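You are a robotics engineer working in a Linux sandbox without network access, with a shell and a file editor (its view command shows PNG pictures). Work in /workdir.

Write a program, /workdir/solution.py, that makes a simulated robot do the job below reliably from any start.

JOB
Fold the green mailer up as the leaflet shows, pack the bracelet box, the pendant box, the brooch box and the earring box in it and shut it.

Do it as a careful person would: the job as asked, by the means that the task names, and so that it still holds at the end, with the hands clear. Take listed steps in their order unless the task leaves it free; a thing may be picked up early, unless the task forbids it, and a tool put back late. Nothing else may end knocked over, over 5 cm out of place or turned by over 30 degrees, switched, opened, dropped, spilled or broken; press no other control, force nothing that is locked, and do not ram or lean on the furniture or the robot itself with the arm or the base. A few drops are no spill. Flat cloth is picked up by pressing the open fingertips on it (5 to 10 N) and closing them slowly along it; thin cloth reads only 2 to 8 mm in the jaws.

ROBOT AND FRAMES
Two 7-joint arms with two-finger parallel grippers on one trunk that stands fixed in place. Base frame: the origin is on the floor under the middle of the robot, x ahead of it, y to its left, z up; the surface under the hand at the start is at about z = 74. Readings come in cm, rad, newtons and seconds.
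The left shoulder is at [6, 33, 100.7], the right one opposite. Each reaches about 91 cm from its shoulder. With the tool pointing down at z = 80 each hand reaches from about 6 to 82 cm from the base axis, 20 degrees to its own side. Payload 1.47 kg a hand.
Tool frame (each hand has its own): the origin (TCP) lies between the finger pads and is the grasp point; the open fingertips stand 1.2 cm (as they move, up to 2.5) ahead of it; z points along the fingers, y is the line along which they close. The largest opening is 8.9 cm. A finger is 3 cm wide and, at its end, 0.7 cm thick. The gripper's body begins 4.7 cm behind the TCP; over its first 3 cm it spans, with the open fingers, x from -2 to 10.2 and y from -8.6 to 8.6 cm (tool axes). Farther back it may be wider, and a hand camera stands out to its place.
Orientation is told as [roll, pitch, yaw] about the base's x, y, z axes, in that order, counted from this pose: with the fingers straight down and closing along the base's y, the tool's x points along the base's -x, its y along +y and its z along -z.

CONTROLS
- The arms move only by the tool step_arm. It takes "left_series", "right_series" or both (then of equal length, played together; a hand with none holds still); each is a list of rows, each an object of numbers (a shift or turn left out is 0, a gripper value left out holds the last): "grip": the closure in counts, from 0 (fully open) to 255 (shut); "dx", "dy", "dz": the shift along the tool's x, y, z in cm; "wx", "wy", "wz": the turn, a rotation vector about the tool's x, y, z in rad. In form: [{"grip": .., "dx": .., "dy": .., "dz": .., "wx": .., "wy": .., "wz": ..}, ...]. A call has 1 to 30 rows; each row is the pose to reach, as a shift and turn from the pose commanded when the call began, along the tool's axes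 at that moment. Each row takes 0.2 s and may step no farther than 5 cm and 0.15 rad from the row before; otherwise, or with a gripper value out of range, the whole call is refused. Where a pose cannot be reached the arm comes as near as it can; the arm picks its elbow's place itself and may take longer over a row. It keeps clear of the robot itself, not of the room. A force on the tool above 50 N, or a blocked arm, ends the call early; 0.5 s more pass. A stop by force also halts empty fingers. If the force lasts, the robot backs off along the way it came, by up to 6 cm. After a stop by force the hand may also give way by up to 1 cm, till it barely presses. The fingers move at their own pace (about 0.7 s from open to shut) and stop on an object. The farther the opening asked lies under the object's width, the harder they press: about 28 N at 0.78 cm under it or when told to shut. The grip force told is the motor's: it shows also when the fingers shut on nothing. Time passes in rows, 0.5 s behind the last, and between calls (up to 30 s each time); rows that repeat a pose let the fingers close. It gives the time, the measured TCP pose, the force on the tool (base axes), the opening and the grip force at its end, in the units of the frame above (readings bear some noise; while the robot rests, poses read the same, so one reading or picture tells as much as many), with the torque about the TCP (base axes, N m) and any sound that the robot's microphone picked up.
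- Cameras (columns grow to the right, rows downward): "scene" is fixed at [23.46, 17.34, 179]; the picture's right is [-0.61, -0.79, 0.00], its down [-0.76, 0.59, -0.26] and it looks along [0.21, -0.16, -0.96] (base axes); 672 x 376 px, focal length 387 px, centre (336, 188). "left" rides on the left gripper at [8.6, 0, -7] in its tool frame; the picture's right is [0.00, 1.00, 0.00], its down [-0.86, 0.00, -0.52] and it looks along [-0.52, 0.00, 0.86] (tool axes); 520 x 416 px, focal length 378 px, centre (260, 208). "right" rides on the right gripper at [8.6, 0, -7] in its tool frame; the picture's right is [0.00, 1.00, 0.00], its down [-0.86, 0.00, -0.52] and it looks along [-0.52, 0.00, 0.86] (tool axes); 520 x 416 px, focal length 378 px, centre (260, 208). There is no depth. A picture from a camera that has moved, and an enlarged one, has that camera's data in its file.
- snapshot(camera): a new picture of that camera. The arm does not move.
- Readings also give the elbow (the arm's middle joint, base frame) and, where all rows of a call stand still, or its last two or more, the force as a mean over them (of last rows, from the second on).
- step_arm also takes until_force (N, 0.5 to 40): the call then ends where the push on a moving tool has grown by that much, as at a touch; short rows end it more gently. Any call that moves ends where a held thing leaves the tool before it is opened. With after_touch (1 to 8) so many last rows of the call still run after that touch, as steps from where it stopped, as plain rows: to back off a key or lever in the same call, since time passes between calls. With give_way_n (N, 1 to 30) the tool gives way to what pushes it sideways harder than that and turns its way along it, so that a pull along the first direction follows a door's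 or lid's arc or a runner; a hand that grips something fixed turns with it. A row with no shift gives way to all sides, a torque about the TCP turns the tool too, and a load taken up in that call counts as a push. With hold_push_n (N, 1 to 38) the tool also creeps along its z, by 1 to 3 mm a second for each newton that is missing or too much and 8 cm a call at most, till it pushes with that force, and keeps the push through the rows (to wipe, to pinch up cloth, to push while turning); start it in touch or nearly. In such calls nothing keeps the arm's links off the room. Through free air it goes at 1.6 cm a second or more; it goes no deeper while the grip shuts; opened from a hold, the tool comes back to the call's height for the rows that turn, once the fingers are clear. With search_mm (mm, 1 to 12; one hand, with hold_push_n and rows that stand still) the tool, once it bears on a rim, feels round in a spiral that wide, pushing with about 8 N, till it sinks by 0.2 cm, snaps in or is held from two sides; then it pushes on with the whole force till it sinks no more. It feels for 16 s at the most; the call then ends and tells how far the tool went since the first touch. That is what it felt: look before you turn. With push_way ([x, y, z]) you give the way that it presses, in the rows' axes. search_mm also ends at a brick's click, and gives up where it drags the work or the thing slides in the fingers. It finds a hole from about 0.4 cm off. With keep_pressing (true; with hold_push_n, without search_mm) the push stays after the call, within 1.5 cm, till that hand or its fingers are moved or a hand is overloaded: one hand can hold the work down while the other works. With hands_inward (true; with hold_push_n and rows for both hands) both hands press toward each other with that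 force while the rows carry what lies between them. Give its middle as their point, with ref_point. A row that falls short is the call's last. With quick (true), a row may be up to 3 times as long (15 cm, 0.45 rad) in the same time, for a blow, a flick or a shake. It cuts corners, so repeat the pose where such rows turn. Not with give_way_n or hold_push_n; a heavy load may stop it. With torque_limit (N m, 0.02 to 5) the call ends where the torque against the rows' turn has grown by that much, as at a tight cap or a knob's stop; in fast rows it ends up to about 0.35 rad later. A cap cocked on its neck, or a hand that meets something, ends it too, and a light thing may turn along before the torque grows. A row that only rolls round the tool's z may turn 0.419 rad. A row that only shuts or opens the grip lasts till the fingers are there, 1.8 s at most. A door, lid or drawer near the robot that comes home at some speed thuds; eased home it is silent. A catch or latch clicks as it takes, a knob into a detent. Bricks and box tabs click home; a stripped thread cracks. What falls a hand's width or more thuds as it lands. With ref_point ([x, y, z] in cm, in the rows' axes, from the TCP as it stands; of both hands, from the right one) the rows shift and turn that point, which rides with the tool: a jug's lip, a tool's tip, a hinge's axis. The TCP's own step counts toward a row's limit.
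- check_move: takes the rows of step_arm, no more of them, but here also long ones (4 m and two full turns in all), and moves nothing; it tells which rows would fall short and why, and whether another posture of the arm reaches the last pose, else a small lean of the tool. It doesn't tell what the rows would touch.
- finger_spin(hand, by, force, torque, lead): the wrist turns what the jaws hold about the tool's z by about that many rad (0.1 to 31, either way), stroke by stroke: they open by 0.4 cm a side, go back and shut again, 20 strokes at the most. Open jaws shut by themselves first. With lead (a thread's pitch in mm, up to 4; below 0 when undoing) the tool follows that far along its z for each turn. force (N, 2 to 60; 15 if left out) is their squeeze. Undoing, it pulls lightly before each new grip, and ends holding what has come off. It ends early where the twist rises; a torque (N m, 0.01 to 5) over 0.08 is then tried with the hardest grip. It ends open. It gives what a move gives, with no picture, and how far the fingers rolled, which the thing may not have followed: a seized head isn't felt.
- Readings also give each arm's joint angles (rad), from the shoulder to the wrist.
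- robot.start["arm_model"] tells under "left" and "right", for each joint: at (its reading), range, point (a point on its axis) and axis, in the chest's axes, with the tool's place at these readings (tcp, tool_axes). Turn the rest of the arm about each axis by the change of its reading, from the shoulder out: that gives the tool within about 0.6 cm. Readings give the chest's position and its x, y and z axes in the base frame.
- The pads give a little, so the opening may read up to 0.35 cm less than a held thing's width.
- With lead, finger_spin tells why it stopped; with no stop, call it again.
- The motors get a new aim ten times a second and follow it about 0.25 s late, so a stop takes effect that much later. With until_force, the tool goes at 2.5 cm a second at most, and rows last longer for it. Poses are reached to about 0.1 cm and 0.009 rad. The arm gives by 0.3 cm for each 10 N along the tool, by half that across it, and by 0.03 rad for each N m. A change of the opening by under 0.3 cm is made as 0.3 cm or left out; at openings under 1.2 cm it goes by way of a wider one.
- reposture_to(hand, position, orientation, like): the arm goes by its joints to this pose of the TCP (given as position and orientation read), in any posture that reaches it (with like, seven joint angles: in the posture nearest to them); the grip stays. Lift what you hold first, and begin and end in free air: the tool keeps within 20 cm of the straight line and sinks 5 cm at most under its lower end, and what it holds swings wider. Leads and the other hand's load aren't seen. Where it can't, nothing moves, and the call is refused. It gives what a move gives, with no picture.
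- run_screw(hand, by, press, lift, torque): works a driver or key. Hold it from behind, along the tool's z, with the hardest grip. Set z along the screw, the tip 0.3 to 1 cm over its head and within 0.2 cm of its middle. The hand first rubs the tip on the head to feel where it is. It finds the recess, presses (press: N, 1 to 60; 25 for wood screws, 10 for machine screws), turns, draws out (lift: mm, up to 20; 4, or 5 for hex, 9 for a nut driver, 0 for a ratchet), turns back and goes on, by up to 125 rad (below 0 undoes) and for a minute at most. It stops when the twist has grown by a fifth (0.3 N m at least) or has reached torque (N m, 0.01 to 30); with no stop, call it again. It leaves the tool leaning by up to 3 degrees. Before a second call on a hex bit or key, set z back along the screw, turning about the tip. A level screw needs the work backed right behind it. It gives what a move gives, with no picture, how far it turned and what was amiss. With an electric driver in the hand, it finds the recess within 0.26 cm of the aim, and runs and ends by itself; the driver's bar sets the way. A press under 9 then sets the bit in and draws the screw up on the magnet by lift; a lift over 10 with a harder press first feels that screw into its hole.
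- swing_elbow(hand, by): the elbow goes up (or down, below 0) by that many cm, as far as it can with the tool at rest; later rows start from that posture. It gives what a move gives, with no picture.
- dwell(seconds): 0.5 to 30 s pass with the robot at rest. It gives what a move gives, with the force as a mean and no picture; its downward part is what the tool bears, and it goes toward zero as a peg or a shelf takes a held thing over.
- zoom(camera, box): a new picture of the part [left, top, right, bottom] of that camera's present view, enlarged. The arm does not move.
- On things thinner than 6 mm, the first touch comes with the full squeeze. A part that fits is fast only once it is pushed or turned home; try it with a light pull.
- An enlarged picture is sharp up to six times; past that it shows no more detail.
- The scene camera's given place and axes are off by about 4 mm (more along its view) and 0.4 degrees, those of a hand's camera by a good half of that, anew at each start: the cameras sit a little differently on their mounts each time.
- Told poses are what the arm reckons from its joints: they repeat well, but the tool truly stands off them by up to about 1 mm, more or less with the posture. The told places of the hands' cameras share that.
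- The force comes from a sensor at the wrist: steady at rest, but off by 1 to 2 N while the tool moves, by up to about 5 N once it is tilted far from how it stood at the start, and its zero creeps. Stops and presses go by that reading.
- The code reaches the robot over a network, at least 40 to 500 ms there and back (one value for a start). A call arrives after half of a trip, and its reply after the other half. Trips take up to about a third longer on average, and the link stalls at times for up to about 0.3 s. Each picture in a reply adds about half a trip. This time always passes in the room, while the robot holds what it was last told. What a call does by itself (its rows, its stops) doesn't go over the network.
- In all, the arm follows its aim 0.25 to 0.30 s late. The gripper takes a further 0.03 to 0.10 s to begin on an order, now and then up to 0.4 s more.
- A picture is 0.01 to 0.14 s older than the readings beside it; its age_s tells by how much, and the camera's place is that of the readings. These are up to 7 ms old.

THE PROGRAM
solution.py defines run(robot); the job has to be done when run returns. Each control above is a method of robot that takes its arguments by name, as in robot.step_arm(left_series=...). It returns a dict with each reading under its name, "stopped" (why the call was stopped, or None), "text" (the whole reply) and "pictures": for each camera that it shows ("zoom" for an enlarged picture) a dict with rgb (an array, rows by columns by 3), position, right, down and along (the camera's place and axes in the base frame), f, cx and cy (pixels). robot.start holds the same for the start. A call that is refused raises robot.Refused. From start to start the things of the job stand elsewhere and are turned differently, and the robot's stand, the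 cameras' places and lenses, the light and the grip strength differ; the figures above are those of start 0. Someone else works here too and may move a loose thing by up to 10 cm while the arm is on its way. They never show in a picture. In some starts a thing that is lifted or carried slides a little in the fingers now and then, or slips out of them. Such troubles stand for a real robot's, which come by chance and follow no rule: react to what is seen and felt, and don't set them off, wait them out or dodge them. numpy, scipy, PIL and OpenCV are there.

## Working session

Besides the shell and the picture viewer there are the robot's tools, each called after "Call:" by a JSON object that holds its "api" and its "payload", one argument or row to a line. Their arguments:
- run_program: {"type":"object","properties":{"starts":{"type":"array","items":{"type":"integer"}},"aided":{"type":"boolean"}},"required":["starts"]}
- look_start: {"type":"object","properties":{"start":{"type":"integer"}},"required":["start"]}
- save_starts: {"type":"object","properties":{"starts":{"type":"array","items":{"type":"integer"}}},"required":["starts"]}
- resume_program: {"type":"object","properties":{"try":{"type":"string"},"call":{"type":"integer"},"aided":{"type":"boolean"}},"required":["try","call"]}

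Start 0 reads:
time_s: 0.0
left_position: [40.96, 21.54, 108.12]
left_orientation: [0.0, 0.002, 0.0]
left_ft_force: [0.0, 0.0, 0.0]
left_torque: [0.0, 0.0, 0.0]
left_gripper_width: 8.89
left_grip_force: 0.1
left_joint angles: [0.923, -0.431, -0.478, 2.079, -0.194, 1.456, -2.635]
left_elbow: [3.09, 40.9, 129.32]
right_position: [43.71, -15.25, 103.22]
right_orientation: [0.0, 0.0, 0.0]
right_ft_force: [0.0, 0.0, 0.0]
right_torque: [0.0, 0.0, 0.0]
right_gripper_width: 8.89
right_grip_force: 0.1
right_joint angles: [1.452, -0.351, -0.876, 2.066, -0.278, 1.314, -2.463]
right_elbow: [9.2, -40.41, 129.38]
chest position: [-0.01, -0.0, 100.69]
chest axes: [[1.0, -0.0002, 0.0], [0.0002, 1.0, 0.0], [0.0, 0.0, 1.0]]
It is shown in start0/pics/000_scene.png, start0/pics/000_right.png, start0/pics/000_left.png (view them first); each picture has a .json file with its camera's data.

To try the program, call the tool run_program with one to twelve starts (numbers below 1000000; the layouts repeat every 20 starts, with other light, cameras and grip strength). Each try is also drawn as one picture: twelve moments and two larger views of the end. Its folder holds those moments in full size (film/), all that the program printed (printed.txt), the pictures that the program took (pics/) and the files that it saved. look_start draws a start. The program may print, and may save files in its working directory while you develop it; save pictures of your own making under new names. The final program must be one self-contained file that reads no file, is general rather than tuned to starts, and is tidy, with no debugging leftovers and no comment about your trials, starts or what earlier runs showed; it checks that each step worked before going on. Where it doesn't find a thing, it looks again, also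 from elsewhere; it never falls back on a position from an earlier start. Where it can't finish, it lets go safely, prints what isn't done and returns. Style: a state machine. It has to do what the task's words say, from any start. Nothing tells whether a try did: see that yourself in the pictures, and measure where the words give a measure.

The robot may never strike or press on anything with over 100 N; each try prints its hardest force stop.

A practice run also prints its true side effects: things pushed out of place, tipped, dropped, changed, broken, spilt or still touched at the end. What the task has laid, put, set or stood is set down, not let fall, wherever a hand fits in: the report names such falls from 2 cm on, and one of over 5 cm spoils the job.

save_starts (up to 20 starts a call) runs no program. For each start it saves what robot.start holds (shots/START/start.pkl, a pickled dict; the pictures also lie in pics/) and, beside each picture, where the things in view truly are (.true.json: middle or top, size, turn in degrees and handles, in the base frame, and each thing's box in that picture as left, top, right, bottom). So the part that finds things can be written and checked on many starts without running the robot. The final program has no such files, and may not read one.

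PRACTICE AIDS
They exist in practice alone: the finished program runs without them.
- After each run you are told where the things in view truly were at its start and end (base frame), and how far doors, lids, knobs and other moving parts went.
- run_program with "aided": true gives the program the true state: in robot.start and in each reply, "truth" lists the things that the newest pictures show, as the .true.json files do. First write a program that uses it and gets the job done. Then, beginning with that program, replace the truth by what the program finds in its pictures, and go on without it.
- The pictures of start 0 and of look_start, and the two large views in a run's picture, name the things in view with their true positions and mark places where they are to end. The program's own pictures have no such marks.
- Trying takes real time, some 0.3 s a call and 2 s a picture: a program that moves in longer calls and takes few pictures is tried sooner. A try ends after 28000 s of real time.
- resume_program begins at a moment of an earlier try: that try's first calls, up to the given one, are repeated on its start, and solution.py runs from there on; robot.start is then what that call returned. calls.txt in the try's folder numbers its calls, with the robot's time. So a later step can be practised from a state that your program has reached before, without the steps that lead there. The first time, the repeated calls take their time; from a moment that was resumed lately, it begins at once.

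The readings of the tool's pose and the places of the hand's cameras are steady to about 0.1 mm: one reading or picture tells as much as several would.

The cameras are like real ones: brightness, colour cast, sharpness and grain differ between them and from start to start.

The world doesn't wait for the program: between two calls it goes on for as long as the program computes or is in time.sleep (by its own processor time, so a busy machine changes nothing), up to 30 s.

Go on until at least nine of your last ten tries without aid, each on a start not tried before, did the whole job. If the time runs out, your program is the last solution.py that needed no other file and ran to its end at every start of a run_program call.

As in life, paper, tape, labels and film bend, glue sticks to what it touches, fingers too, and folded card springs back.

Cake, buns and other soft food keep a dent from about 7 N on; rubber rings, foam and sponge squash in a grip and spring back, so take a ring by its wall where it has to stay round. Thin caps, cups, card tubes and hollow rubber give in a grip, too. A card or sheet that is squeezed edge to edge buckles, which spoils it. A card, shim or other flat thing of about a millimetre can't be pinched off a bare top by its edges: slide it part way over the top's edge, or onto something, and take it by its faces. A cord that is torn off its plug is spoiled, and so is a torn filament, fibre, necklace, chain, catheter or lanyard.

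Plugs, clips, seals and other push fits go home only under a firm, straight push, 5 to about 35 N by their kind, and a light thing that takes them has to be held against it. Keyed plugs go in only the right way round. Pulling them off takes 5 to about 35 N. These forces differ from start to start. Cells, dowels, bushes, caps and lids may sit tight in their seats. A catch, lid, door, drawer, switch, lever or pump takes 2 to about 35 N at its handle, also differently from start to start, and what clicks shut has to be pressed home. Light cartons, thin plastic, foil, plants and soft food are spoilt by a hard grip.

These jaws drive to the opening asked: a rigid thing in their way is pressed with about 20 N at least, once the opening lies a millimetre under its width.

```bash
cd /workdir; ls -laR . | head -50; cat start0/pics/*.json; nproc; free -g; python3 -c "import cv2, scipy, numpy; print(cv2.__version__, scipy.__version__, numpy.__version__)"; python3 --version
```

```text
.:
total 16
drwxr-xr-x  4 agent agent 4096 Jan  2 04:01 .
drwxr-xr-x 22 root  root  4096 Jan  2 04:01 ..
drwxr-xr-x  2 agent agent 4096 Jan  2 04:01 pics
drwxr-xr-x  3 agent agent 4096 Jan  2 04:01 start0

./pics:
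total 8
drwxr-xr-x 2 agent agent 4096 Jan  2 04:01 .
drwxr-xr-x 4 agent agent 4096 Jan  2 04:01 ..

./start0:
total 12
drwxr-xr-x 3 agent agent 4096 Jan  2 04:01 .
drwxr-xr-x 4 agent agent 4096 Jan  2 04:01 ..
drwxr-xr-x 2 agent agent 4096 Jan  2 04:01 pics

./start0/pics:
total 912
drwxr-xr-x 2 agent agent   4096 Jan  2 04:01 .
drwxr-xr-x 3 agent agent   4096 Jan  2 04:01 ..
-rw-r--r-- 1 agent agent    193 Jan  1  1970 000_left.json
-rw-r--r-- 1 agent agent 248504 Jan  1  1970 000_left.png
-rw-r--r-- 1 agent agent    193 Jan  1  1970 000_right.json
-rw-r--r-- 1 agent agent 271185 Jan  1  1970 000_right.png
-rw-r--r-- 1 agent agent    196 Jan  1  1970 000_scene.json
-rw-r--r-- 1 agent agent 388312 Jan  1  1970 000_scene.png
{"position": [32.33, 21.56, 115.15], "right": [-0.0006, 1.0, 0.0009], "down": [0.8573, 0.0001, 0.5147], "along": [0.5147, 0.0011, -0.8573], "f": 378.5, "cx": 260.0, "cy": 208.0, "age_s": 0.025}{"position": [35.14, -15.24, 110.18], "right": [0.0002, 1.0, 0.0017], "down": [0.8561, -0.001, 0.5168], "along": [0.5168, 0.0014, -0.8561], "f": 378.5, "cx": 260.0, "cy": 208.0, "age_s": 0.024}{"position": [23.46, 17.34, 179.0], "right": [-0.6133, -0.7899, 0.0], "down": [-0.7617, 0.5913, -0.2649], "along": [0.2093, -0.1625, -0.9643], "f": 386.8, "cx": 336.0, "cy": 188.0, "age_s": 0.105}2
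               total        used        free      shared  buff/cache   available
Mem:               3           0           3           0           0           3
Swap:              0           0           0
4.12.0 1.16.1 2.3.5
Python 3.13.15
```

View /workdir/start0/pics/000_scene.png

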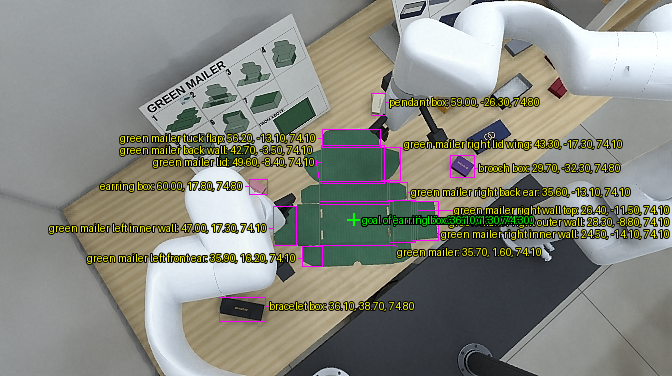

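View /workdir/start0/pics/000_right.png

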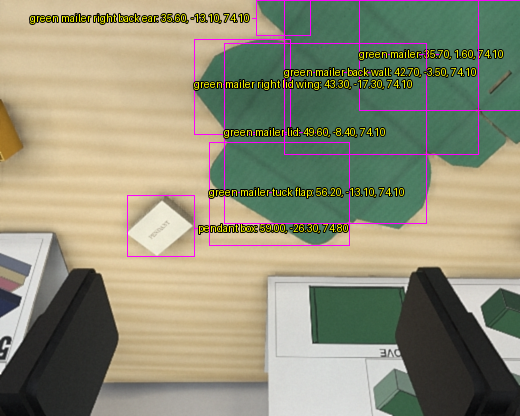

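View /workdir/start0/pics/000_left.png

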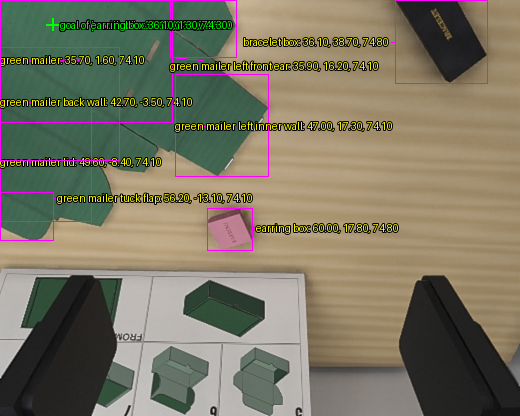

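Call:
{"api": "save_starts", "payload": {
  "starts": [0,1,2,3,4,5,6,7,8,9,10,11,12,13,14,15,16,17,18,19]
}}

```text
shots/0: start.pkl, pics/000_scene.true.json, pics/000_right.true.json, pics/000_left.true.json
shots/1: start.pkl, pics/000_scene.true.json, pics/000_right.true.json, pics/000_left.true.json
shots/2: start.pkl, pics/000_scene.true.json, pics/000_right.true.json, pics/000_left.true.json
shots/3: start.pkl, pics/000_scene.true.json, pics/000_right.true.json, pics/000_left.true.json
shots/4: start.pkl, pics/000_scene.true.json, pics/000_right.true.json, pics/000_left.true.json
shots/5: start.pkl, pics/000_scene.true.json, pics/000_right.true.json, pics/000_left.true.json
shots/6: start.pkl, pics/000_scene.true.json, pics/000_right.true.json, pics/000_left.true.json
shots/7: start.pkl, pics/000_scene.true.json, pics/000_right.true.json, pics/000_left.true.json
shots/8: start.pkl, pics/000_scene.true.json, pics/000_right.true.json, pics/000_left.true.json
shots/9: start.pkl, pics/000_scene.true.json, pics/000_right.true.json, pics/000_left.true.json
shots/10: start.pkl, pics/000_scene.true.json, pics/000_right.true.json, pics/000_left.true.json
shots/11: start.pkl, pics/000_scene.true.json, pics/000_right.true.json, pics/000_left.true.json
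shots/12: start.pkl, pics/000_scene.true.json, pics/000_right.true.json, pics/000_left.true.json
shots/13: start.pkl, pics/000_scene.true.json, pics/000_right.true.json, pics/000_left.true.json
shots/14: start.pkl, pics/000_scene.true.json, pics/000_right.true.json, pics/000_left.true.json
shots/15: start.pkl, pics/000_scene.true.json, pics/000_right.true.json, pics/000_left.true.json
shots/16: start.pkl, pics/000_scene.true.json, pics/000_right.true.json, pics/000_left.true.json
shots/17: start.pkl, pics/000_scene.true.json, pics/000_right.true.json, pics/000_left.true.json
shots/18: start.pkl, pics/000_scene.true.json, pics/000_right.true.json, pics/000_left.true.json
shots/19: start.pkl, pics/000_scene.true.json, pics/000_right.true.json, pics/000_left.true.json
```

```bash
cd /workdir; ls shots/0 shots/0/pics; cat shots/0/pics/000_scene.true.json; python3 -c "
import pickle
d=pickle.load(open('shots/0/start.pkl','rb'))
for k,v in d.items():
    if k!='pictures': print(k,':',v)
print(d['pictures']['scene'].keys())
"
```

```text
shots/0:
pics
start.pkl

shots/0/pics:
000_left.json
000_left.png
000_left.true.json
000_right.json
000_right.png
000_right.true.json
000_scene.json
000_scene.png
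000_scene.true.json
{"time_s": 0.0, "things": [{"name": "green mailer", "centre": [35.7, 1.6, 74.1], "size": [19.6, 11.3, 0.3], "yaw": -126.0, "tilt": 0, "foot_top_z": [74.0, 74.3], "box": [319, 201, 393, 245]}, {"name": "bracelet box", "centre": [36.1, 38.7, 74.8], "size": [11.0, 4.0, 1.7], "yaw": -138.0, "tilt": 0, "foot_top_z": [74.0, 75.7], "box": [219, 297, 265, 321]}, {"name": "green mailer inside", "top": [36.1, 1.3, 74.3], "size": [15.2, 8.6], "yaw": -126.0}, {"name": "pendant box", "centre": [59.0, -26.3, 74.8], "size": [6.2, 4.4, 1.7], "yaw": 133.0, "tilt": 0, "foot_top_z": [74.0, 75.7], "box": [371, 93, 385, 115]}, {"name": "brooch box", "centre": [29.7, -32.3, 74.8], "size": [5.2, 4.2, 1.7], "yaw": -165.0, "tilt": 0, "foot_top_z": [74.0, 75.7], "box": [450, 155, 474, 177]}, {"name": "earring box", "centre": [60.0, 17.8, 74.8], "size": [4.4, 4.4, 1.7], "yaw": -160.0, "tilt": 0, "foot_top_z": [74.0, 75.7], "box": [249, 179, 267, 194]}, {"name": "green mailer right lid wing", "centre": [43.3, -17.3, 74.1], "handles": [[43.1, -19.6, 74.1]], "moves": "turns", "axis": [-0.81, 0.58, 0.0], "pivot": [44.4, -15.4, 74.1], "now": 0.0, "shut_open": [90.0, 0.0], "box": [381, 147, 400, 180]}, {"name": "green mailer right back ear", "centre": [35.6, -13.1, 74.1], "handles": [[34.2, -14.5, 74.1]], "moves": "turns", "axis": [-0.81, 0.58, 0.0], "pivot": [37.3, -11.2, 74.1], "now": 0.0, "shut_open": [90.0, 0.0], "box": [387, 182, 407, 200]}, {"name": "green mailer lid", "centre": [49.6, -8.4, 74.1], "moves": "turns", "axis": [-0.58, -0.81, 0.0], "pivot": [45.1, -5.2, 74.1], "now": -0.0, "shut_open": [90.0, 0.0], "box": [321, 145, 384, 183]}, {"name": "green mailer back wall", "centre": [42.7, -3.5, 74.1], "moves": "turns", "axis": [-0.58, -0.81, 0.0], "pivot": [40.3, -1.7, 74.1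], "now": -0.0, "shut_open": [90.0, 0.0], "box": [319, 181, 389, 204]}, {"name": "green mailer tuck flap", "centre": [56.2, -13.1, 74.1], "handles": [[57.6, -14.1, 74.1]], "moves": "turns", "axis": [-0.58, -0.81, 0.0], "pivot": [54.0, -11.6, 74.1], "now": -0.0, "shut_open": [90.0, 0.0], "box": [322, 129, 380, 147]}, {"name": "green mailer right outer wall", "centre": [28.3, -8.8, 74.1], "moves": "turns", "axis": [-0.81, 0.58, 0.0], "pivot": [30.0, -6.4, 74.1], "now": -0.0, "shut_open": [90.0, 0.0], "box": [389, 200, 415, 242]}, {"name": "green mailer right wall top", "centre": [26.4, -11.5, 74.1], "moves": "turns", "axis": [-0.81, 0.58, 0.0], "pivot": [26.6, -11.2, 74.1], "now": 0.0, "shut_open": [90.0, 0.0], "box": [411, 201, 417, 240]}, {"name": "green mailer left front ear", "centre": [35.9, 16.2, 74.1], "handles": [[37.3, 17.6, 74.1]], "moves": "turns", "axis": [0.81, -0.58, 0.0], "pivot": [34.2, 14.3, 74.1], "now": -0.0, "shut_open": [90.0, 0.0], "box": [302, 246, 322, 266]}, {"name": "green mailer left inner wall", "centre": [47.0, 17.3, 74.1], "handles": [[48.2, 19.0, 74.1]], "moves": "turns", "axis": [0.81, -0.58, 0.0], "pivot": [45.3, 14.9, 74.1], "now": 0.0, "shut_open": [90.0, 0.0], "box": [273, 206, 296, 245]}, {"name": "green mailer right inner wall", "centre": [24.5, -14.1, 74.1], "handles": [[23.2, -15.9, 74.1]], "moves": "turns", "axis": [-0.81, 0.58, 0.0], "pivot": [26.2, -11.8, 74.1], "now": 0.0, "shut_open": [90.0, 0.0], "box": [413, 201, 438, 240]}]}stopped : None
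text : time_s: 0.0
left_position: [40.96, 21.54, 108.12]
left_orientation: [0.0, 0.002, 0.0]
left_ft_force: [0.0, 0.0, 0.0]
left_torque: [0.0, 0.0, 0.0]
left_gripper_width: 8.89
left_grip_force: 0.1
left_joint angles: [0.923, -0.431, -0.478, 2.079, -0.194, 1.456, -2.635]
left_elbow: [3.09, 40.9, 129.32]
right_position: [43.71, -15.25, 103.22]
right_orientation: [0.0, 0.0, 0.0]
right_ft_force: [0.0, 0.0, 0.0]
right_torque: [0.0, 0.0, 0.0]
right_gripper_width: 8.89
right_grip_force: 0.1
right_joint angles: [1.452, -0.351, -0.876, 2.066, -0.278, 1.314, -2.463]
right_elbow: [9.2, -40.41, 129.38]
chest position: [-0.01, -0.0, 100.69]
chest axes: [[1.0, -0.0002, 0.0], [0.0002, 1.0, 0.0], [0.0, 0.0, 1.0]]
time_s : 0.0
left_position : [40.96, 21.54, 108.12]
left_orientation : [0.0, 0.002, 0.0]
left_ft_force : [0.0, 0.0, 0.0]
left_torque : [0.0, 0.0, 0.0]
left_gripper_width : 8.89
left_grip_force : 0.1
left_joint angles : [0.923, -0.431, -0.478, 2.079, -0.194, 1.456, -2.635]
left_elbow : [3.09, 40.9, 129.32]
right_position : [43.71, -15.25, 103.22]
right_orientation : [0.0, 0.0, 0.0]
right_ft_force : [0.0, 0.0, 0.0]
right_torque : [0.0, 0.0, 0.0]
right_gripper_width : 8.89
right_grip_force : 0.1
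right_joint angles : [1.452, -0.351, -0.876, 2.066, -0.278, 1.314, -2.463]
right_elbow : [9.2, -40.41, 129.38]
chest position : [-0.01, -0.0, 100.69]
chest axes : [[1.0, -0.0002, 0.0], [0.0002, 1.0, 0.0], [0.0, 0.0, 1.0]]
arm_model : {'left': {'at': [0.92328, -0.43162, -0.47839, 2.07834, -0.19426, 1.45473, -2.63492], 'range': [[-3.05433, 3.05433], [-2.02458, 2.05949], [-3.05433, 3.05433], [-0.05236, 3.15905], [-3.05433, 3.05433], [-1.65806, 3.10669], [-3.05433, 3.05433]], 'point': [[6.0, 33.0, 0.0], [6.0, 33.0, 0.0], [-1.39, 42.78, 26.61], [3.09, 40.86, 28.56], [34.34, 25.25, 32.11], [34.34, 25.25, 32.11], [40.98, 21.56, 22.4]], 'axis': [[0.0, 0.0, -1.0], [0.7976, 0.6032, 0.0], [0.2523, -0.3336, -0.9083], [0.4558, 0.869, -0.1926], [-0.8686, 0.4815, 0.117], [0.4848, 0.8746, -0.0009], [0.0015, 0.0002, 1.0]], 'slides': [False, False, False, False, False, False, False], 'tcp': [40.95, 21.56, 7.42], 'tool_axes': [[-1.0, -0.0006, 0.0015], [-0.0006, 1.0, -0.0002], [-0.0015, -0.0002, -1.0]]}, 'right': {'at': [1.45211, -0.35151, -0.87668, 2.06717, -0.27698, 1.31371, -2.46249], 'range': [[-3.05433, 3.05433], [-2.02458, 2.05949], [-3.05433, 3.05433], [-0.05236, 3.15905], [-3.05433, 3.05433], [-1.65806, 3.10669], [-3.05433, 3.05433]], 'point': [[6.0, -33.0, 0.0], [6.0, -33.0, 0.0], [4.8, -43.02, 27.51], [9.19, -40.37, 28.66], [37.78, -20.04, 27.19], [37.78, -20.04, 27.19], [43.7, -15.26, 17.5]], 'axis': [[0.0, 0.0, 1.0], [-0.993, 0.1185, 0.0], [-0.0408, -0.3419, 0.9388], [-0.5497, 0.7923, 0.2647], [0.7531, 0.6071, -0.2535], [-0.6276, 0.7786, 0.0002], [0.0004, 0.0006, -1.0]], 'slides': [False, False, False, False, False, False, False], 'tcp': [43.71, -15.25, 2.52], 'tool_axes': [[-1.0, 0.0007, -0.0004], [0.0007, 1.0, 0.0006], [0.0004, 0.0006, -1.0]]}}
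dict_keys(['position', 'right', 'down', 'along', 'f', 'cx', 'cy', 'age_s', 'rgb'])
```

```bash
cd /workdir; mkdir -p v; python3 -c "
from PIL import Image
for g in range(0,20,6):
    ids=[i for i in range(g,min(20,g+6))]
    W=Image.new('RGB',(672*2,376*3))
    for k,i in enumerate(ids):
        W.paste(Image.open(f'shots/{i}/pics/000_scene.png'),((k%2)*672,(k//2)*376))
    W.save(f'v/sc{g}.png')
"
```

```text
(no output)
```

View /workdir/v/sc0.png

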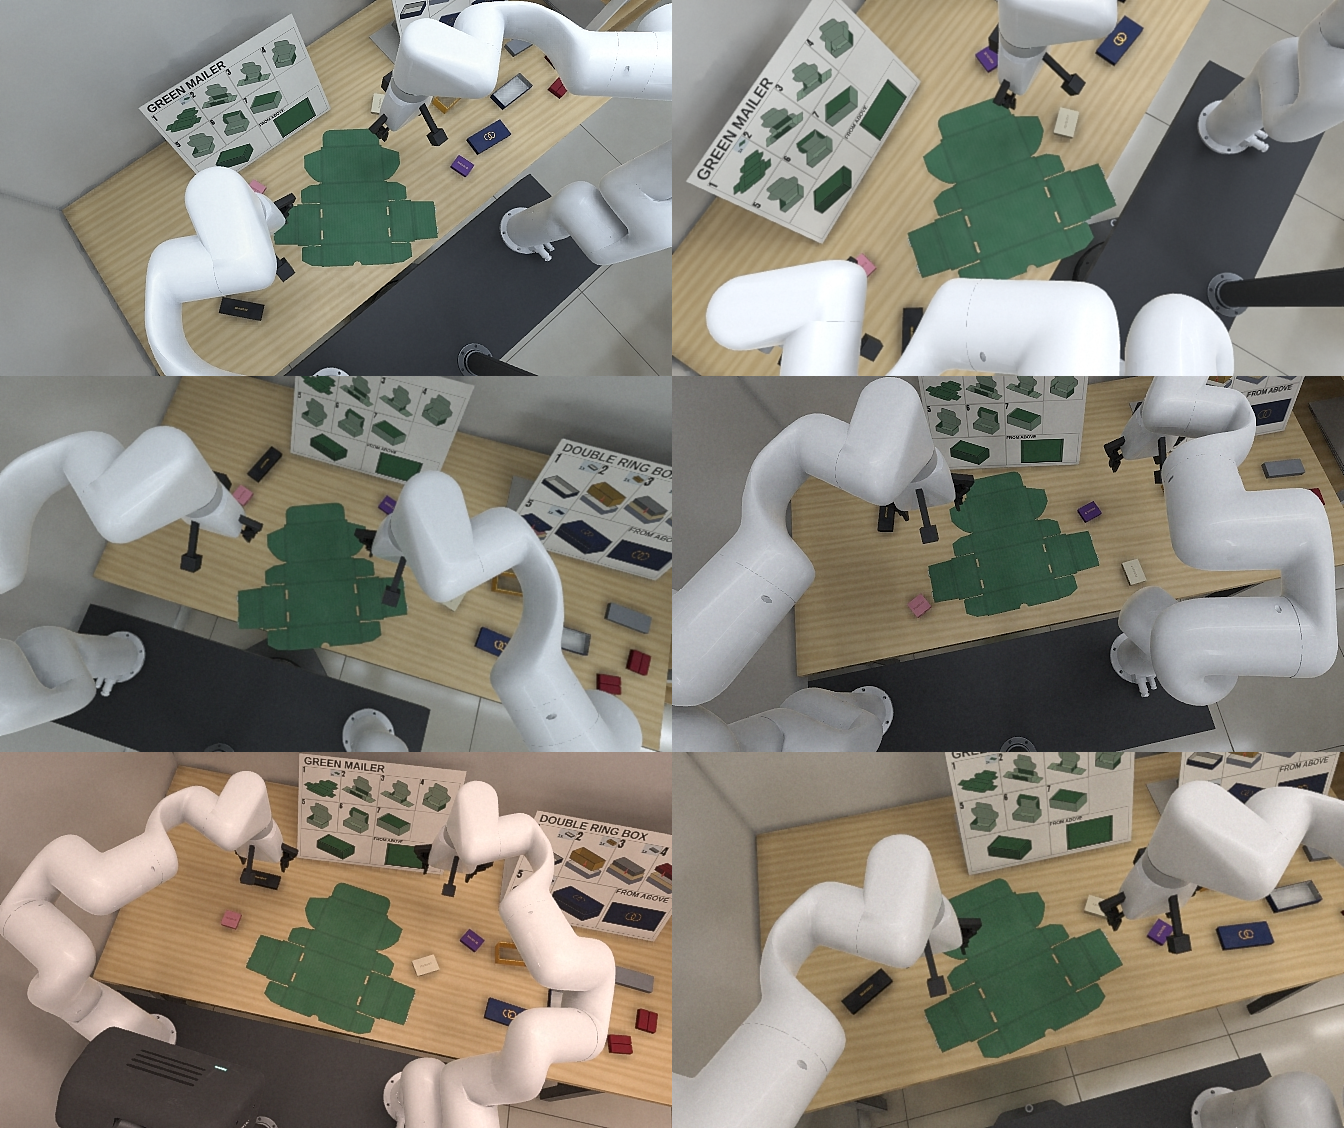

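View /workdir/v/sc6.png

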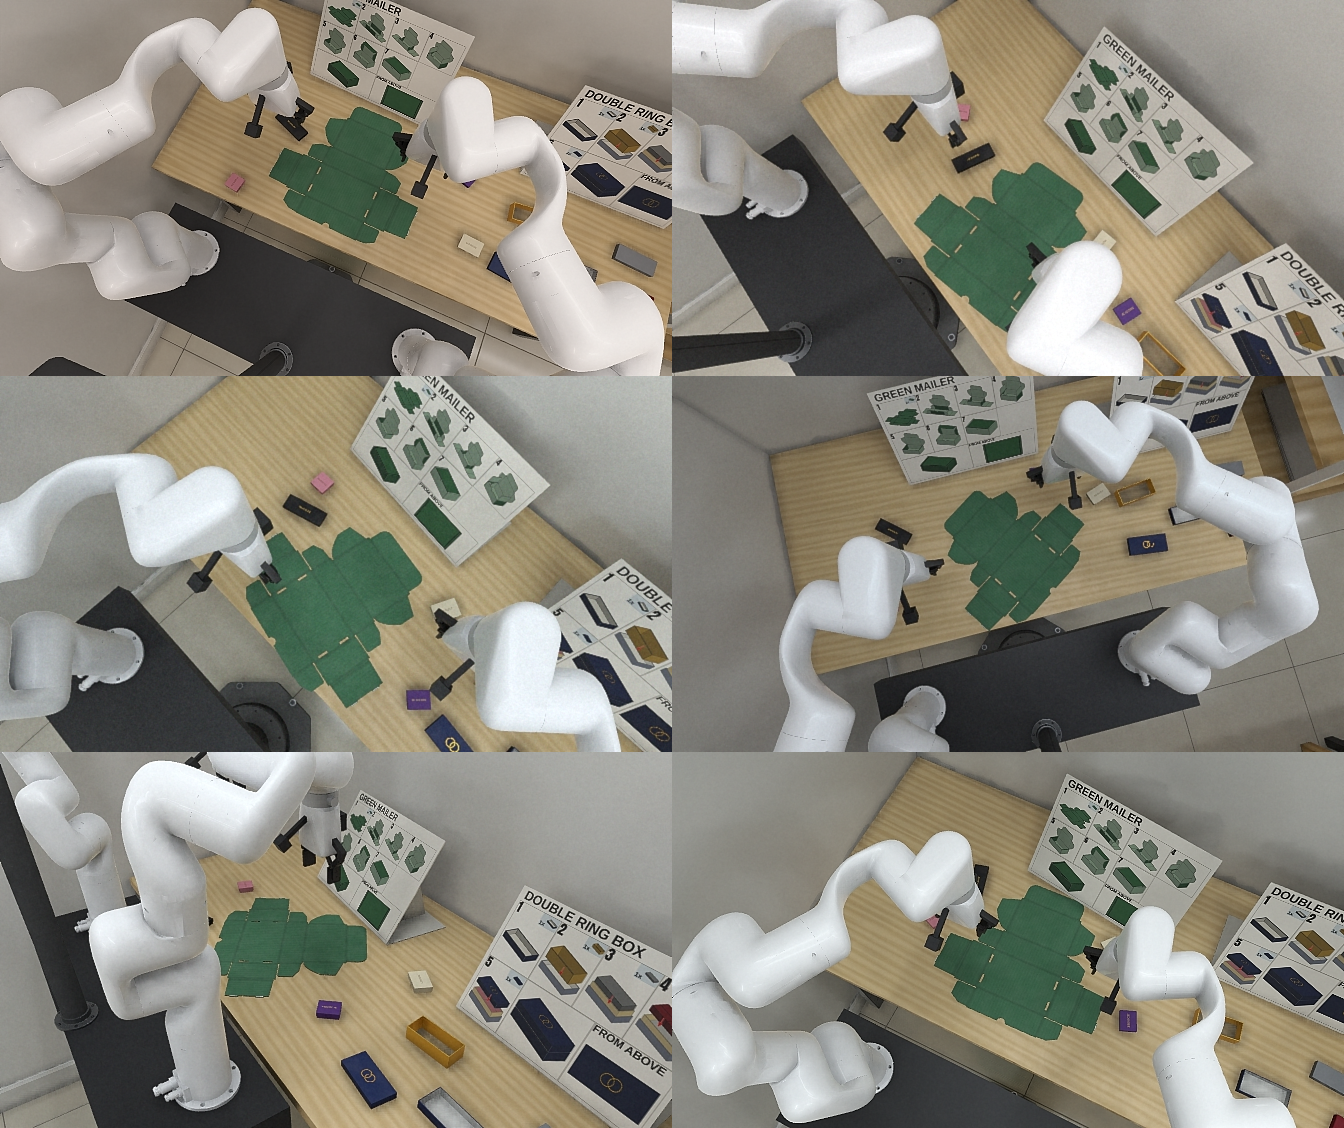

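View /workdir/v/sc12.png

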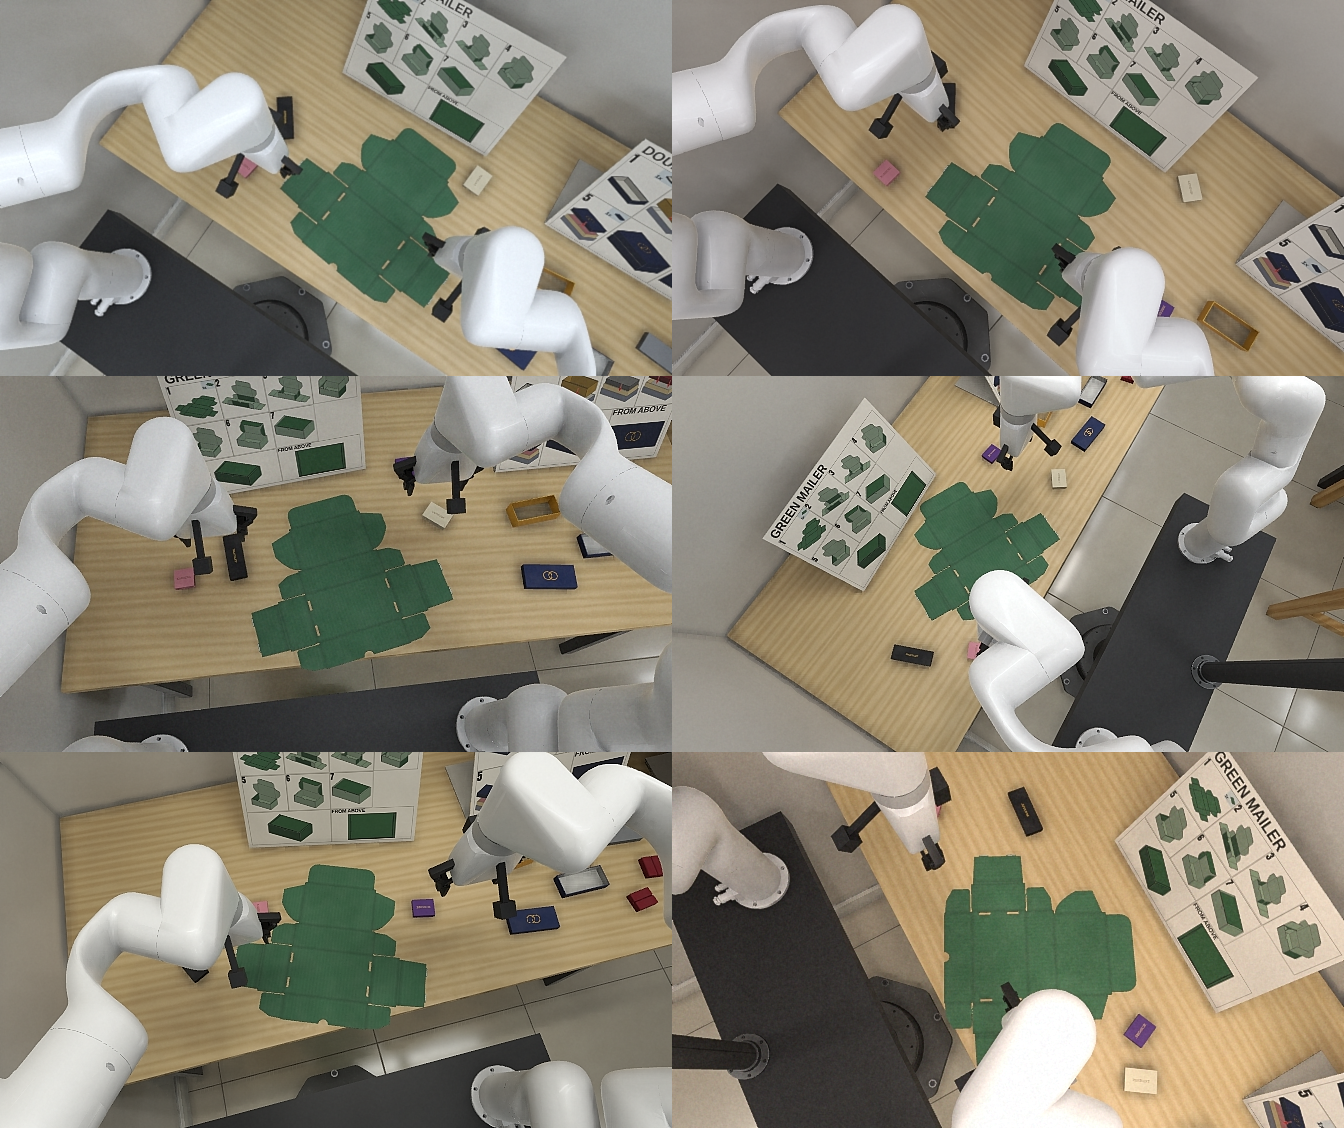

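```bash
cd /workdir; python3 -c "
import json,pickle
for i in range(20):
    T={}
    for c in ['scene','left','right']:
        for t in json.load(open(f'shots/{i}/pics/000_{c}.true.json'))['things']: T[t['name']]=t
    d=pickle.load(open(f'shots/{i}/start.pkl','rb'))
    print(i, d['left_position'],d['right_position'],d['chest position'], d['pictures']['scene']['position'])
    for n,t in T.items():
        if 'moves' not in t: print('   ',n,t.get('centre',t.get('top')),t['size'],t['yaw'])
"
```

```text
0 [40.96, 21.54, 108.12] [43.71, -15.25, 103.22] [-0.01, -0.0, 100.69] [ 23.46  17.34 179.  ]
    green mailer [35.7, 1.6, 74.1] [19.6, 11.3, 0.3] -126.0
    bracelet box [36.1, 38.7, 74.8] [11.0, 4.0, 1.7] -138.0
    green mailer inside [36.1, 1.3, 74.3] [15.2, 8.6] -126.0
    pendant box [59.0, -26.3, 74.8] [6.2, 4.4, 1.7] 133.0
    brooch box [29.7, -32.3, 74.8] [5.2, 4.2, 1.7] -165.0
    earring box [60.0, 17.8, 74.8] [4.4, 4.4, 1.7] -160.0
1 [49.92, 39.96, 100.68] [45.42, -8.8, 98.56] [-0.01, -0.0, 100.71] [ 27.51  25.9  178.7 ]
    green mailer [36.1, 9.5, 74.1] [19.6, 11.3, 0.3] -128.0
    bracelet box [41.1, 40.5, 74.8] [11.0, 4.0, 1.7] 122.0
    green mailer inside [36.5, 9.3, 74.3] [15.2, 8.6] -128.0
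    pendant box [37.0, -15.2, 74.8] [6.2, 4.4, 1.7] -74.0
    brooch box [60.1, -19.7, 74.8] [5.2, 4.2, 1.7] -24.0
    earring box [57.7, 34.8, 74.8] [4.4, 4.4, 1.7] 77.0
2 [38.63, 6.51, 108.19] [42.6, -25.8, 107.22] [-0.01, -0.03, 100.69] [ 21.56 -20.1  177.58]
    green mailer [34.1, -12.5, 74.1] [19.6, 11.3, 0.3] -68.0
    bracelet box [67.2, 14.8, 74.8] [11.0, 4.0, 1.7] 159.0
    green mailer inside [34.5, -12.3, 74.3] [15.2, 8.6] -68.0
    pendant box [45.2, -45.1, 74.8] [6.2, 4.4, 1.7] 163.0
    brooch box [65.0, -22.7, 74.8] [5.2, 4.2, 1.7] -111.0
    earring box [56.4, 17.7, 74.8] [4.4, 4.4, 1.7] -19.0
3 [38.54, 6.73, 107.91] [45.27, -37.32, 99.49] [0.0, 0.01, 100.69] [  3.31  -0.71 173.52]
    green mailer [35.1, -8.5, 74.1] [19.6, 11.3, 0.3] -88.0
    bracelet box [56.9, 22.6, 74.8] [11.0, 4.0, 1.7] 169.0
    green mailer inside [35.5, -8.5, 74.3] [15.2, 8.6] -88.0
    pendant box [26.7, -38.7, 74.8] [6.2, 4.4, 1.7] 5.0
    brooch box [45.8, -32.0, 74.8] [5.2, 4.2, 1.7] 108.0
    earring box [29.1, 17.2, 74.8] [4.4, 4.4, 1.7] -61.0
    gold box neck [48.0, -60.0, 75.7] [11.1, 5.0, 3.4] -84.0
4 [48.8, 11.8, 99.0] [54.23, -30.06, 100.85] [-0.0, 0.01, 100.68] [ -7.04 -17.33 205.19]
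    green mailer [31.3, -7.6, 74.1] [19.6, 11.3, 0.3] -98.0
    bracelet box [55.4, 17.9, 74.8] [11.0, 4.0, 1.7] -92.0
    green mailer inside [31.7, -7.6, 74.3] [15.2, 8.6] -98.0
    pendant box [39.9, -31.6, 74.8] [6.2, 4.4, 1.7] -60.0
    brooch box [49.7, -42.8, 74.8] [5.2, 4.2, 1.7] -119.0
    earring box [41.6, 22.4, 74.8] [4.4, 4.4, 1.7] 85.0
5 [44.19, 13.72, 100.05] [41.04, -21.41, 102.65] [0.0, 0.01, 100.7] [ 12.22   8.93 173.42]
    green mailer [42.2, -2.5, 74.1] [19.6, 11.3, 0.3] -78.0
    bracelet box [49.5, 31.2, 74.8] [11.0, 4.0, 1.7] -60.0
    green mailer inside [42.6, -2.5, 74.3] [15.2, 8.6] -78.0
    pendant box [56.6, -24.4, 74.8] [6.2, 4.4, 1.7] 57.0
    brooch box [47.0, -36.0, 74.8] [5.2, 4.2, 1.7] 129.0
    earring box [62.6, 21.2, 74.8] [4.4, 4.4, 1.7] -123.0
6 [42.23, 18.98, 106.42] [43.75, -15.02, 106.12] [0.02, -0.01, 100.72] [ 10.72  -9.64 183.23]
    green mailer [39.0, 2.3, 74.1] [19.6, 11.3, 0.3] -92.0
    bracelet box [52.2, 25.2, 74.8] [11.0, 4.0, 1.7] -113.0
    green mailer inside [39.4, 2.3, 74.3] [15.2, 8.6] -92.0
    pendant box [38.7, -37.1, 74.8] [6.2, 4.4, 1.7] 85.0
    brooch box [57.8, -30.3, 74.8] [5.2, 4.2, 1.7] -21.0
    earring box [28.7, 32.6, 74.8] [4.4, 4.4, 1.7] 171.0
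7 [45.12, 10.37, 100.7] [41.45, -29.03, 104.37] [0.0, 0.02, 100.69] [ 32.43 -27.1  175.92]
    green mailer [37.6, -14.8, 74.1] [19.6, 11.3, 0.3] -77.0
    bracelet box [50.0, 9.9, 74.8] [11.0, 4.0, 1.7] 168.0
    green mailer inside [38.0, -14.7, 74.3] [15.2, 8.6] -77.0
    pendant box [60.6, -28.2, 74.8] [6.2, 4.4, 1.7] -170.0
    brooch box [54.7, -43.4, 74.8] [5.2, 4.2, 1.7] 172.0
    earring box [55.5, 22.5, 74.8] [4.4, 4.4, 1.7] -45.0
8 [42.22, 18.94, 100.75] [57.85, -19.78, 97.38] [0.01, 0.01, 100.71] [ 37.05  -7.88 175.37]
    green mailer [44.8, 7.7, 74.1] [19.6, 11.3, 0.3] -101.0
    bracelet box [62.1, 28.2, 74.8] [11.0, 4.0, 1.7] -75.0
    green mailer inside [45.2, 7.6, 74.3] [15.2, 8.6] -101.0
    pendant box [67.9, -14.1, 74.8] [6.2, 4.4, 1.7] -26.0
    brooch box [48.3, -23.1, 74.8] [5.2, 4.2, 1.7] 135.0
    earring box [70.6, 30.5, 74.8] [4.4, 4.4, 1.7] -90.0
    gold box neck [63.0, -35.0, 75.7] [11.1, 5.0, 3.4] -84.0
    ring box lid [46.5, -34.5, 74.8] [11.6, 5.5, 1.6] -97.0
9 [41.36, 20.7, 103.8] [56.84, -18.38, 98.19] [0.02, 0.0, 100.71] [ 30.38   1.21 183.1 ]
    green mailer [39.4, -6.5, 74.1] [19.6, 11.3, 0.3] -56.0
    bracelet box [59.6, 30.4, 74.8] [11.0, 4.0, 1.7] -131.0
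    green mailer inside [39.8, -6.2, 74.3] [15.2, 8.6] -56.0
    pendant box [55.5, -34.0, 74.8] [6.2, 4.4, 1.7] -71.0
    brooch box [66.3, -17.6, 74.8] [5.2, 4.2, 1.7] 83.0
    earring box [37.7, 36.2, 74.8] [4.4, 4.4, 1.7] -93.0
10 [40.69, 21.98, 108.1] [43.89, -14.61, 100.78] [0.01, -0.01, 100.71] [-10.54 -99.47 152.24]
    green mailer [36.4, 3.4, 74.1] [19.6, 11.3, 0.3] -126.0
    bracelet box [25.5, 22.7, 74.8] [11.0, 4.0, 1.7] 114.0
    green mailer inside [36.7, 3.2, 74.3] [15.2, 8.6] -126.0
    pendant box [59.0, -33.5, 74.8] [6.2, 4.4, 1.7] -117.0
    brooch box [35.9, -29.6, 74.8] [5.2, 4.2, 1.7] -42.0
    earring box [45.6, 31.2, 74.8] [4.4, 4.4, 1.7] 71.0
11 [40.24, 22.84, 104.98] [44.88, -11.12, 99.72] [0.0, -0.0, 100.69] [  5.39  -3.81 203.39]
    green mailer [42.0, 9.4, 74.1] [19.6, 11.3, 0.3] -88.0
    bracelet box [62.5, 31.7, 74.8] [11.0, 4.0, 1.7] 14.0
    green mailer inside [42.4, 9.4, 74.3] [15.2, 8.6] -88.0
    pendant box [60.6, -9.3, 74.8] [6.2, 4.4, 1.7] -130.0
    brooch box [44.5, -19.7, 74.8] [5.2, 4.2, 1.7] 22.0
    earring box [48.0, 37.4, 74.8] [4.4, 4.4, 1.7] 158.0
12 [44.01, 14.32, 99.42] [46.53, -26.22, 97.35] [-0.01, -0.01, 100.71] [ 31.74  -8.99 179.1 ]
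    green mailer [45.5, -8.3, 74.1] [19.6, 11.3, 0.3] -97.0
    bracelet box [58.6, 23.1, 74.8] [11.0, 4.0, 1.7] 36.0
    green mailer inside [45.9, -8.4, 74.3] [15.2, 8.6] -97.0
    pendant box [70.6, -25.2, 74.8] [6.2, 4.4, 1.7] 175.0
    brooch box [54.5, -39.7, 74.8] [5.2, 4.2, 1.7] 24.0
    earring box [43.0, 24.3, 74.8] [4.4, 4.4, 1.7] 81.0
13 [47.95, 23.6, 98.85] [42.24, -18.9, 102.04] [-0.0, -0.01, 100.71] [ 32.48  -8.9  183.37]
    green mailer [43.3, -3.0, 74.1] [19.6, 11.3, 0.3] -85.0
    bracelet box [55.6, 29.5, 74.8] [11.0, 4.0, 1.7] 41.0
    green mailer inside [43.7, -3.0, 74.3] [15.2, 8.6] -85.0
    pendant box [77.2, -25.9, 74.8] [6.2, 4.4, 1.7] 49.0
    brooch box [50.8, -37.5, 74.8] [5.2, 4.2, 1.7] -171.0
    earring box [34.5, 28.8, 74.8] [4.4, 4.4, 1.7] -2.0
14 [43.57, 15.63, 99.11] [49.31, -25.28, 99.59] [0.0, -0.01, 100.69] [  7.08  -1.4  173.05]
    green mailer [34.7, -9.2, 74.1] [19.6, 11.3, 0.3] -79.0
    bracelet box [49.2, 16.5, 74.8] [11.0, 4.0, 1.7] -173.0
    green mailer inside [35.1, -9.1, 74.3] [15.2, 8.6] -79.0
    pendant box [54.5, -32.0, 74.8] [6.2, 4.4, 1.7] 49.0
    brooch box [68.7, -26.6, 74.8] [5.2, 4.2, 1.7] -177.0
    earring box [45.1, 28.0, 74.8] [4.4, 4.4, 1.7] -87.0
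15 [41.69, 20.04, 106.96] [61.46, -19.78, 97.15] [-0.0, 0.0, 100.7] [ 36.78  26.35 176.74]
    green mailer [56.6, 4.3, 74.1] [19.6, 11.3, 0.3] -116.0
    bracelet box [60.9, 36.9, 74.8] [11.0, 4.0, 1.7] -160.0
    green mailer inside [56.9, 4.1, 74.3] [15.2, 8.6] -116.0
    pendant box [51.9, -30.2, 74.8] [6.2, 4.4, 1.7] 123.0
    brooch box [74.5, -27.3, 74.8] [5.2, 4.2, 1.7] 83.0
    earring box [46.6, 27.1, 74.8] [4.4, 4.4, 1.7] 114.0
16 [44.97, 11.1, 97.59] [43.67, -30.61, 103.6] [-0.0, -0.01, 100.71] [ 16.09   0.56 173.29]
    green mailer [40.7, -4.4, 74.1] [19.6, 11.3, 0.3] -111.0
    bracelet box [51.8, 26.6, 74.8] [11.0, 4.0, 1.7] 28.0
    green mailer inside [41.1, -4.5, 74.3] [15.2, 8.6] -111.0
    pendant box [58.2, -38.5, 74.8] [6.2, 4.4, 1.7] -83.0
    brooch box [50.8, -30.2, 74.8] [5.2, 4.2, 1.7] -102.0
    earring box [59.7, 8.3, 74.8] [4.4, 4.4, 1.7] 173.0
17 [38.14, 8.68, 108.01] [37.94, -26.58, 107.61] [-0.01, -0.0, 100.71] [ 32.74 -27.88 179.26]
    green mailer [43.1, -6.3, 74.1] [19.6, 11.3, 0.3] -117.0
    bracelet box [63.6, 19.4, 74.8] [11.0, 4.0, 1.7] 83.0
    green mailer inside [43.5, -6.5, 74.3] [15.2, 8.6] -117.0
    pendant box [54.8, -41.4, 74.8] [6.2, 4.4, 1.7] -35.0
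    brooch box [59.9, -33.3, 74.8] [5.2, 4.2, 1.7] 23.0
    earring box [45.8, 30.5, 74.8] [4.4, 4.4, 1.7] -133.0
18 [42.28, 18.78, 105.09] [41.49, -20.43, 108.09] [-0.0, -0.0, 100.68] [ 19.23 -28.52 176.07]
    green mailer [40.9, 2.6, 74.1] [19.6, 11.3, 0.3] -90.0
    bracelet box [55.2, 19.9, 74.8] [11.0, 4.0, 1.7] 167.0
    green mailer inside [41.3, 2.6, 74.3] [15.2, 8.6] -90.0
    pendant box [33.6, -35.7, 74.8] [6.2, 4.4, 1.7] -130.0
    brooch box [65.1, -29.6, 74.8] [5.2, 4.2, 1.7] 153.0
    earring box [62.6, 28.1, 74.8] [4.4, 4.4, 1.7] -103.0
19 [40.04, 23.12, 105.14] [43.85, -14.68, 104.61] [0.01, 0.01, 100.71] [  5.76 -24.32 207.24]
    green mailer [39.5, 4.3, 74.1] [19.6, 11.3, 0.3] -83.0
    bracelet box [59.9, 32.7, 74.8] [11.0, 4.0, 1.7] -104.0
    green mailer inside [39.8, 4.4, 74.3] [15.2, 8.6] -83.0
    pendant box [55.6, -31.7, 74.8] [6.2, 4.4, 1.7] 105.0
    brooch box [32.1, -22.7, 74.8] [5.2, 4.2, 1.7] -102.0
    earring box [50.9, 29.4, 74.8] [4.4, 4.4, 1.7] 45.0
```

```bash
cd /workdir; cat > solution.py <<'EOF'
import numpy as np
def run(robot):
    print(robot.start.keys())
    for t in robot.start.get('truth',[]): print(t)
    for box in ([290,0,470,125],[295,10,385,70],[380,20,470,80],[295,50,385,110],[370,60,460,120],[240,120,420,290],[240,190,330,270],[330,200,420,290],[300,125,410,210]):
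        r=robot.zoom(camera='scene',box=box)
        p=r['pictures']['zoom']; print(p['rgb'].shape,p['f'],p['cx'],p['cy'], r['text'])
EOF
```

```text
(no output)
```

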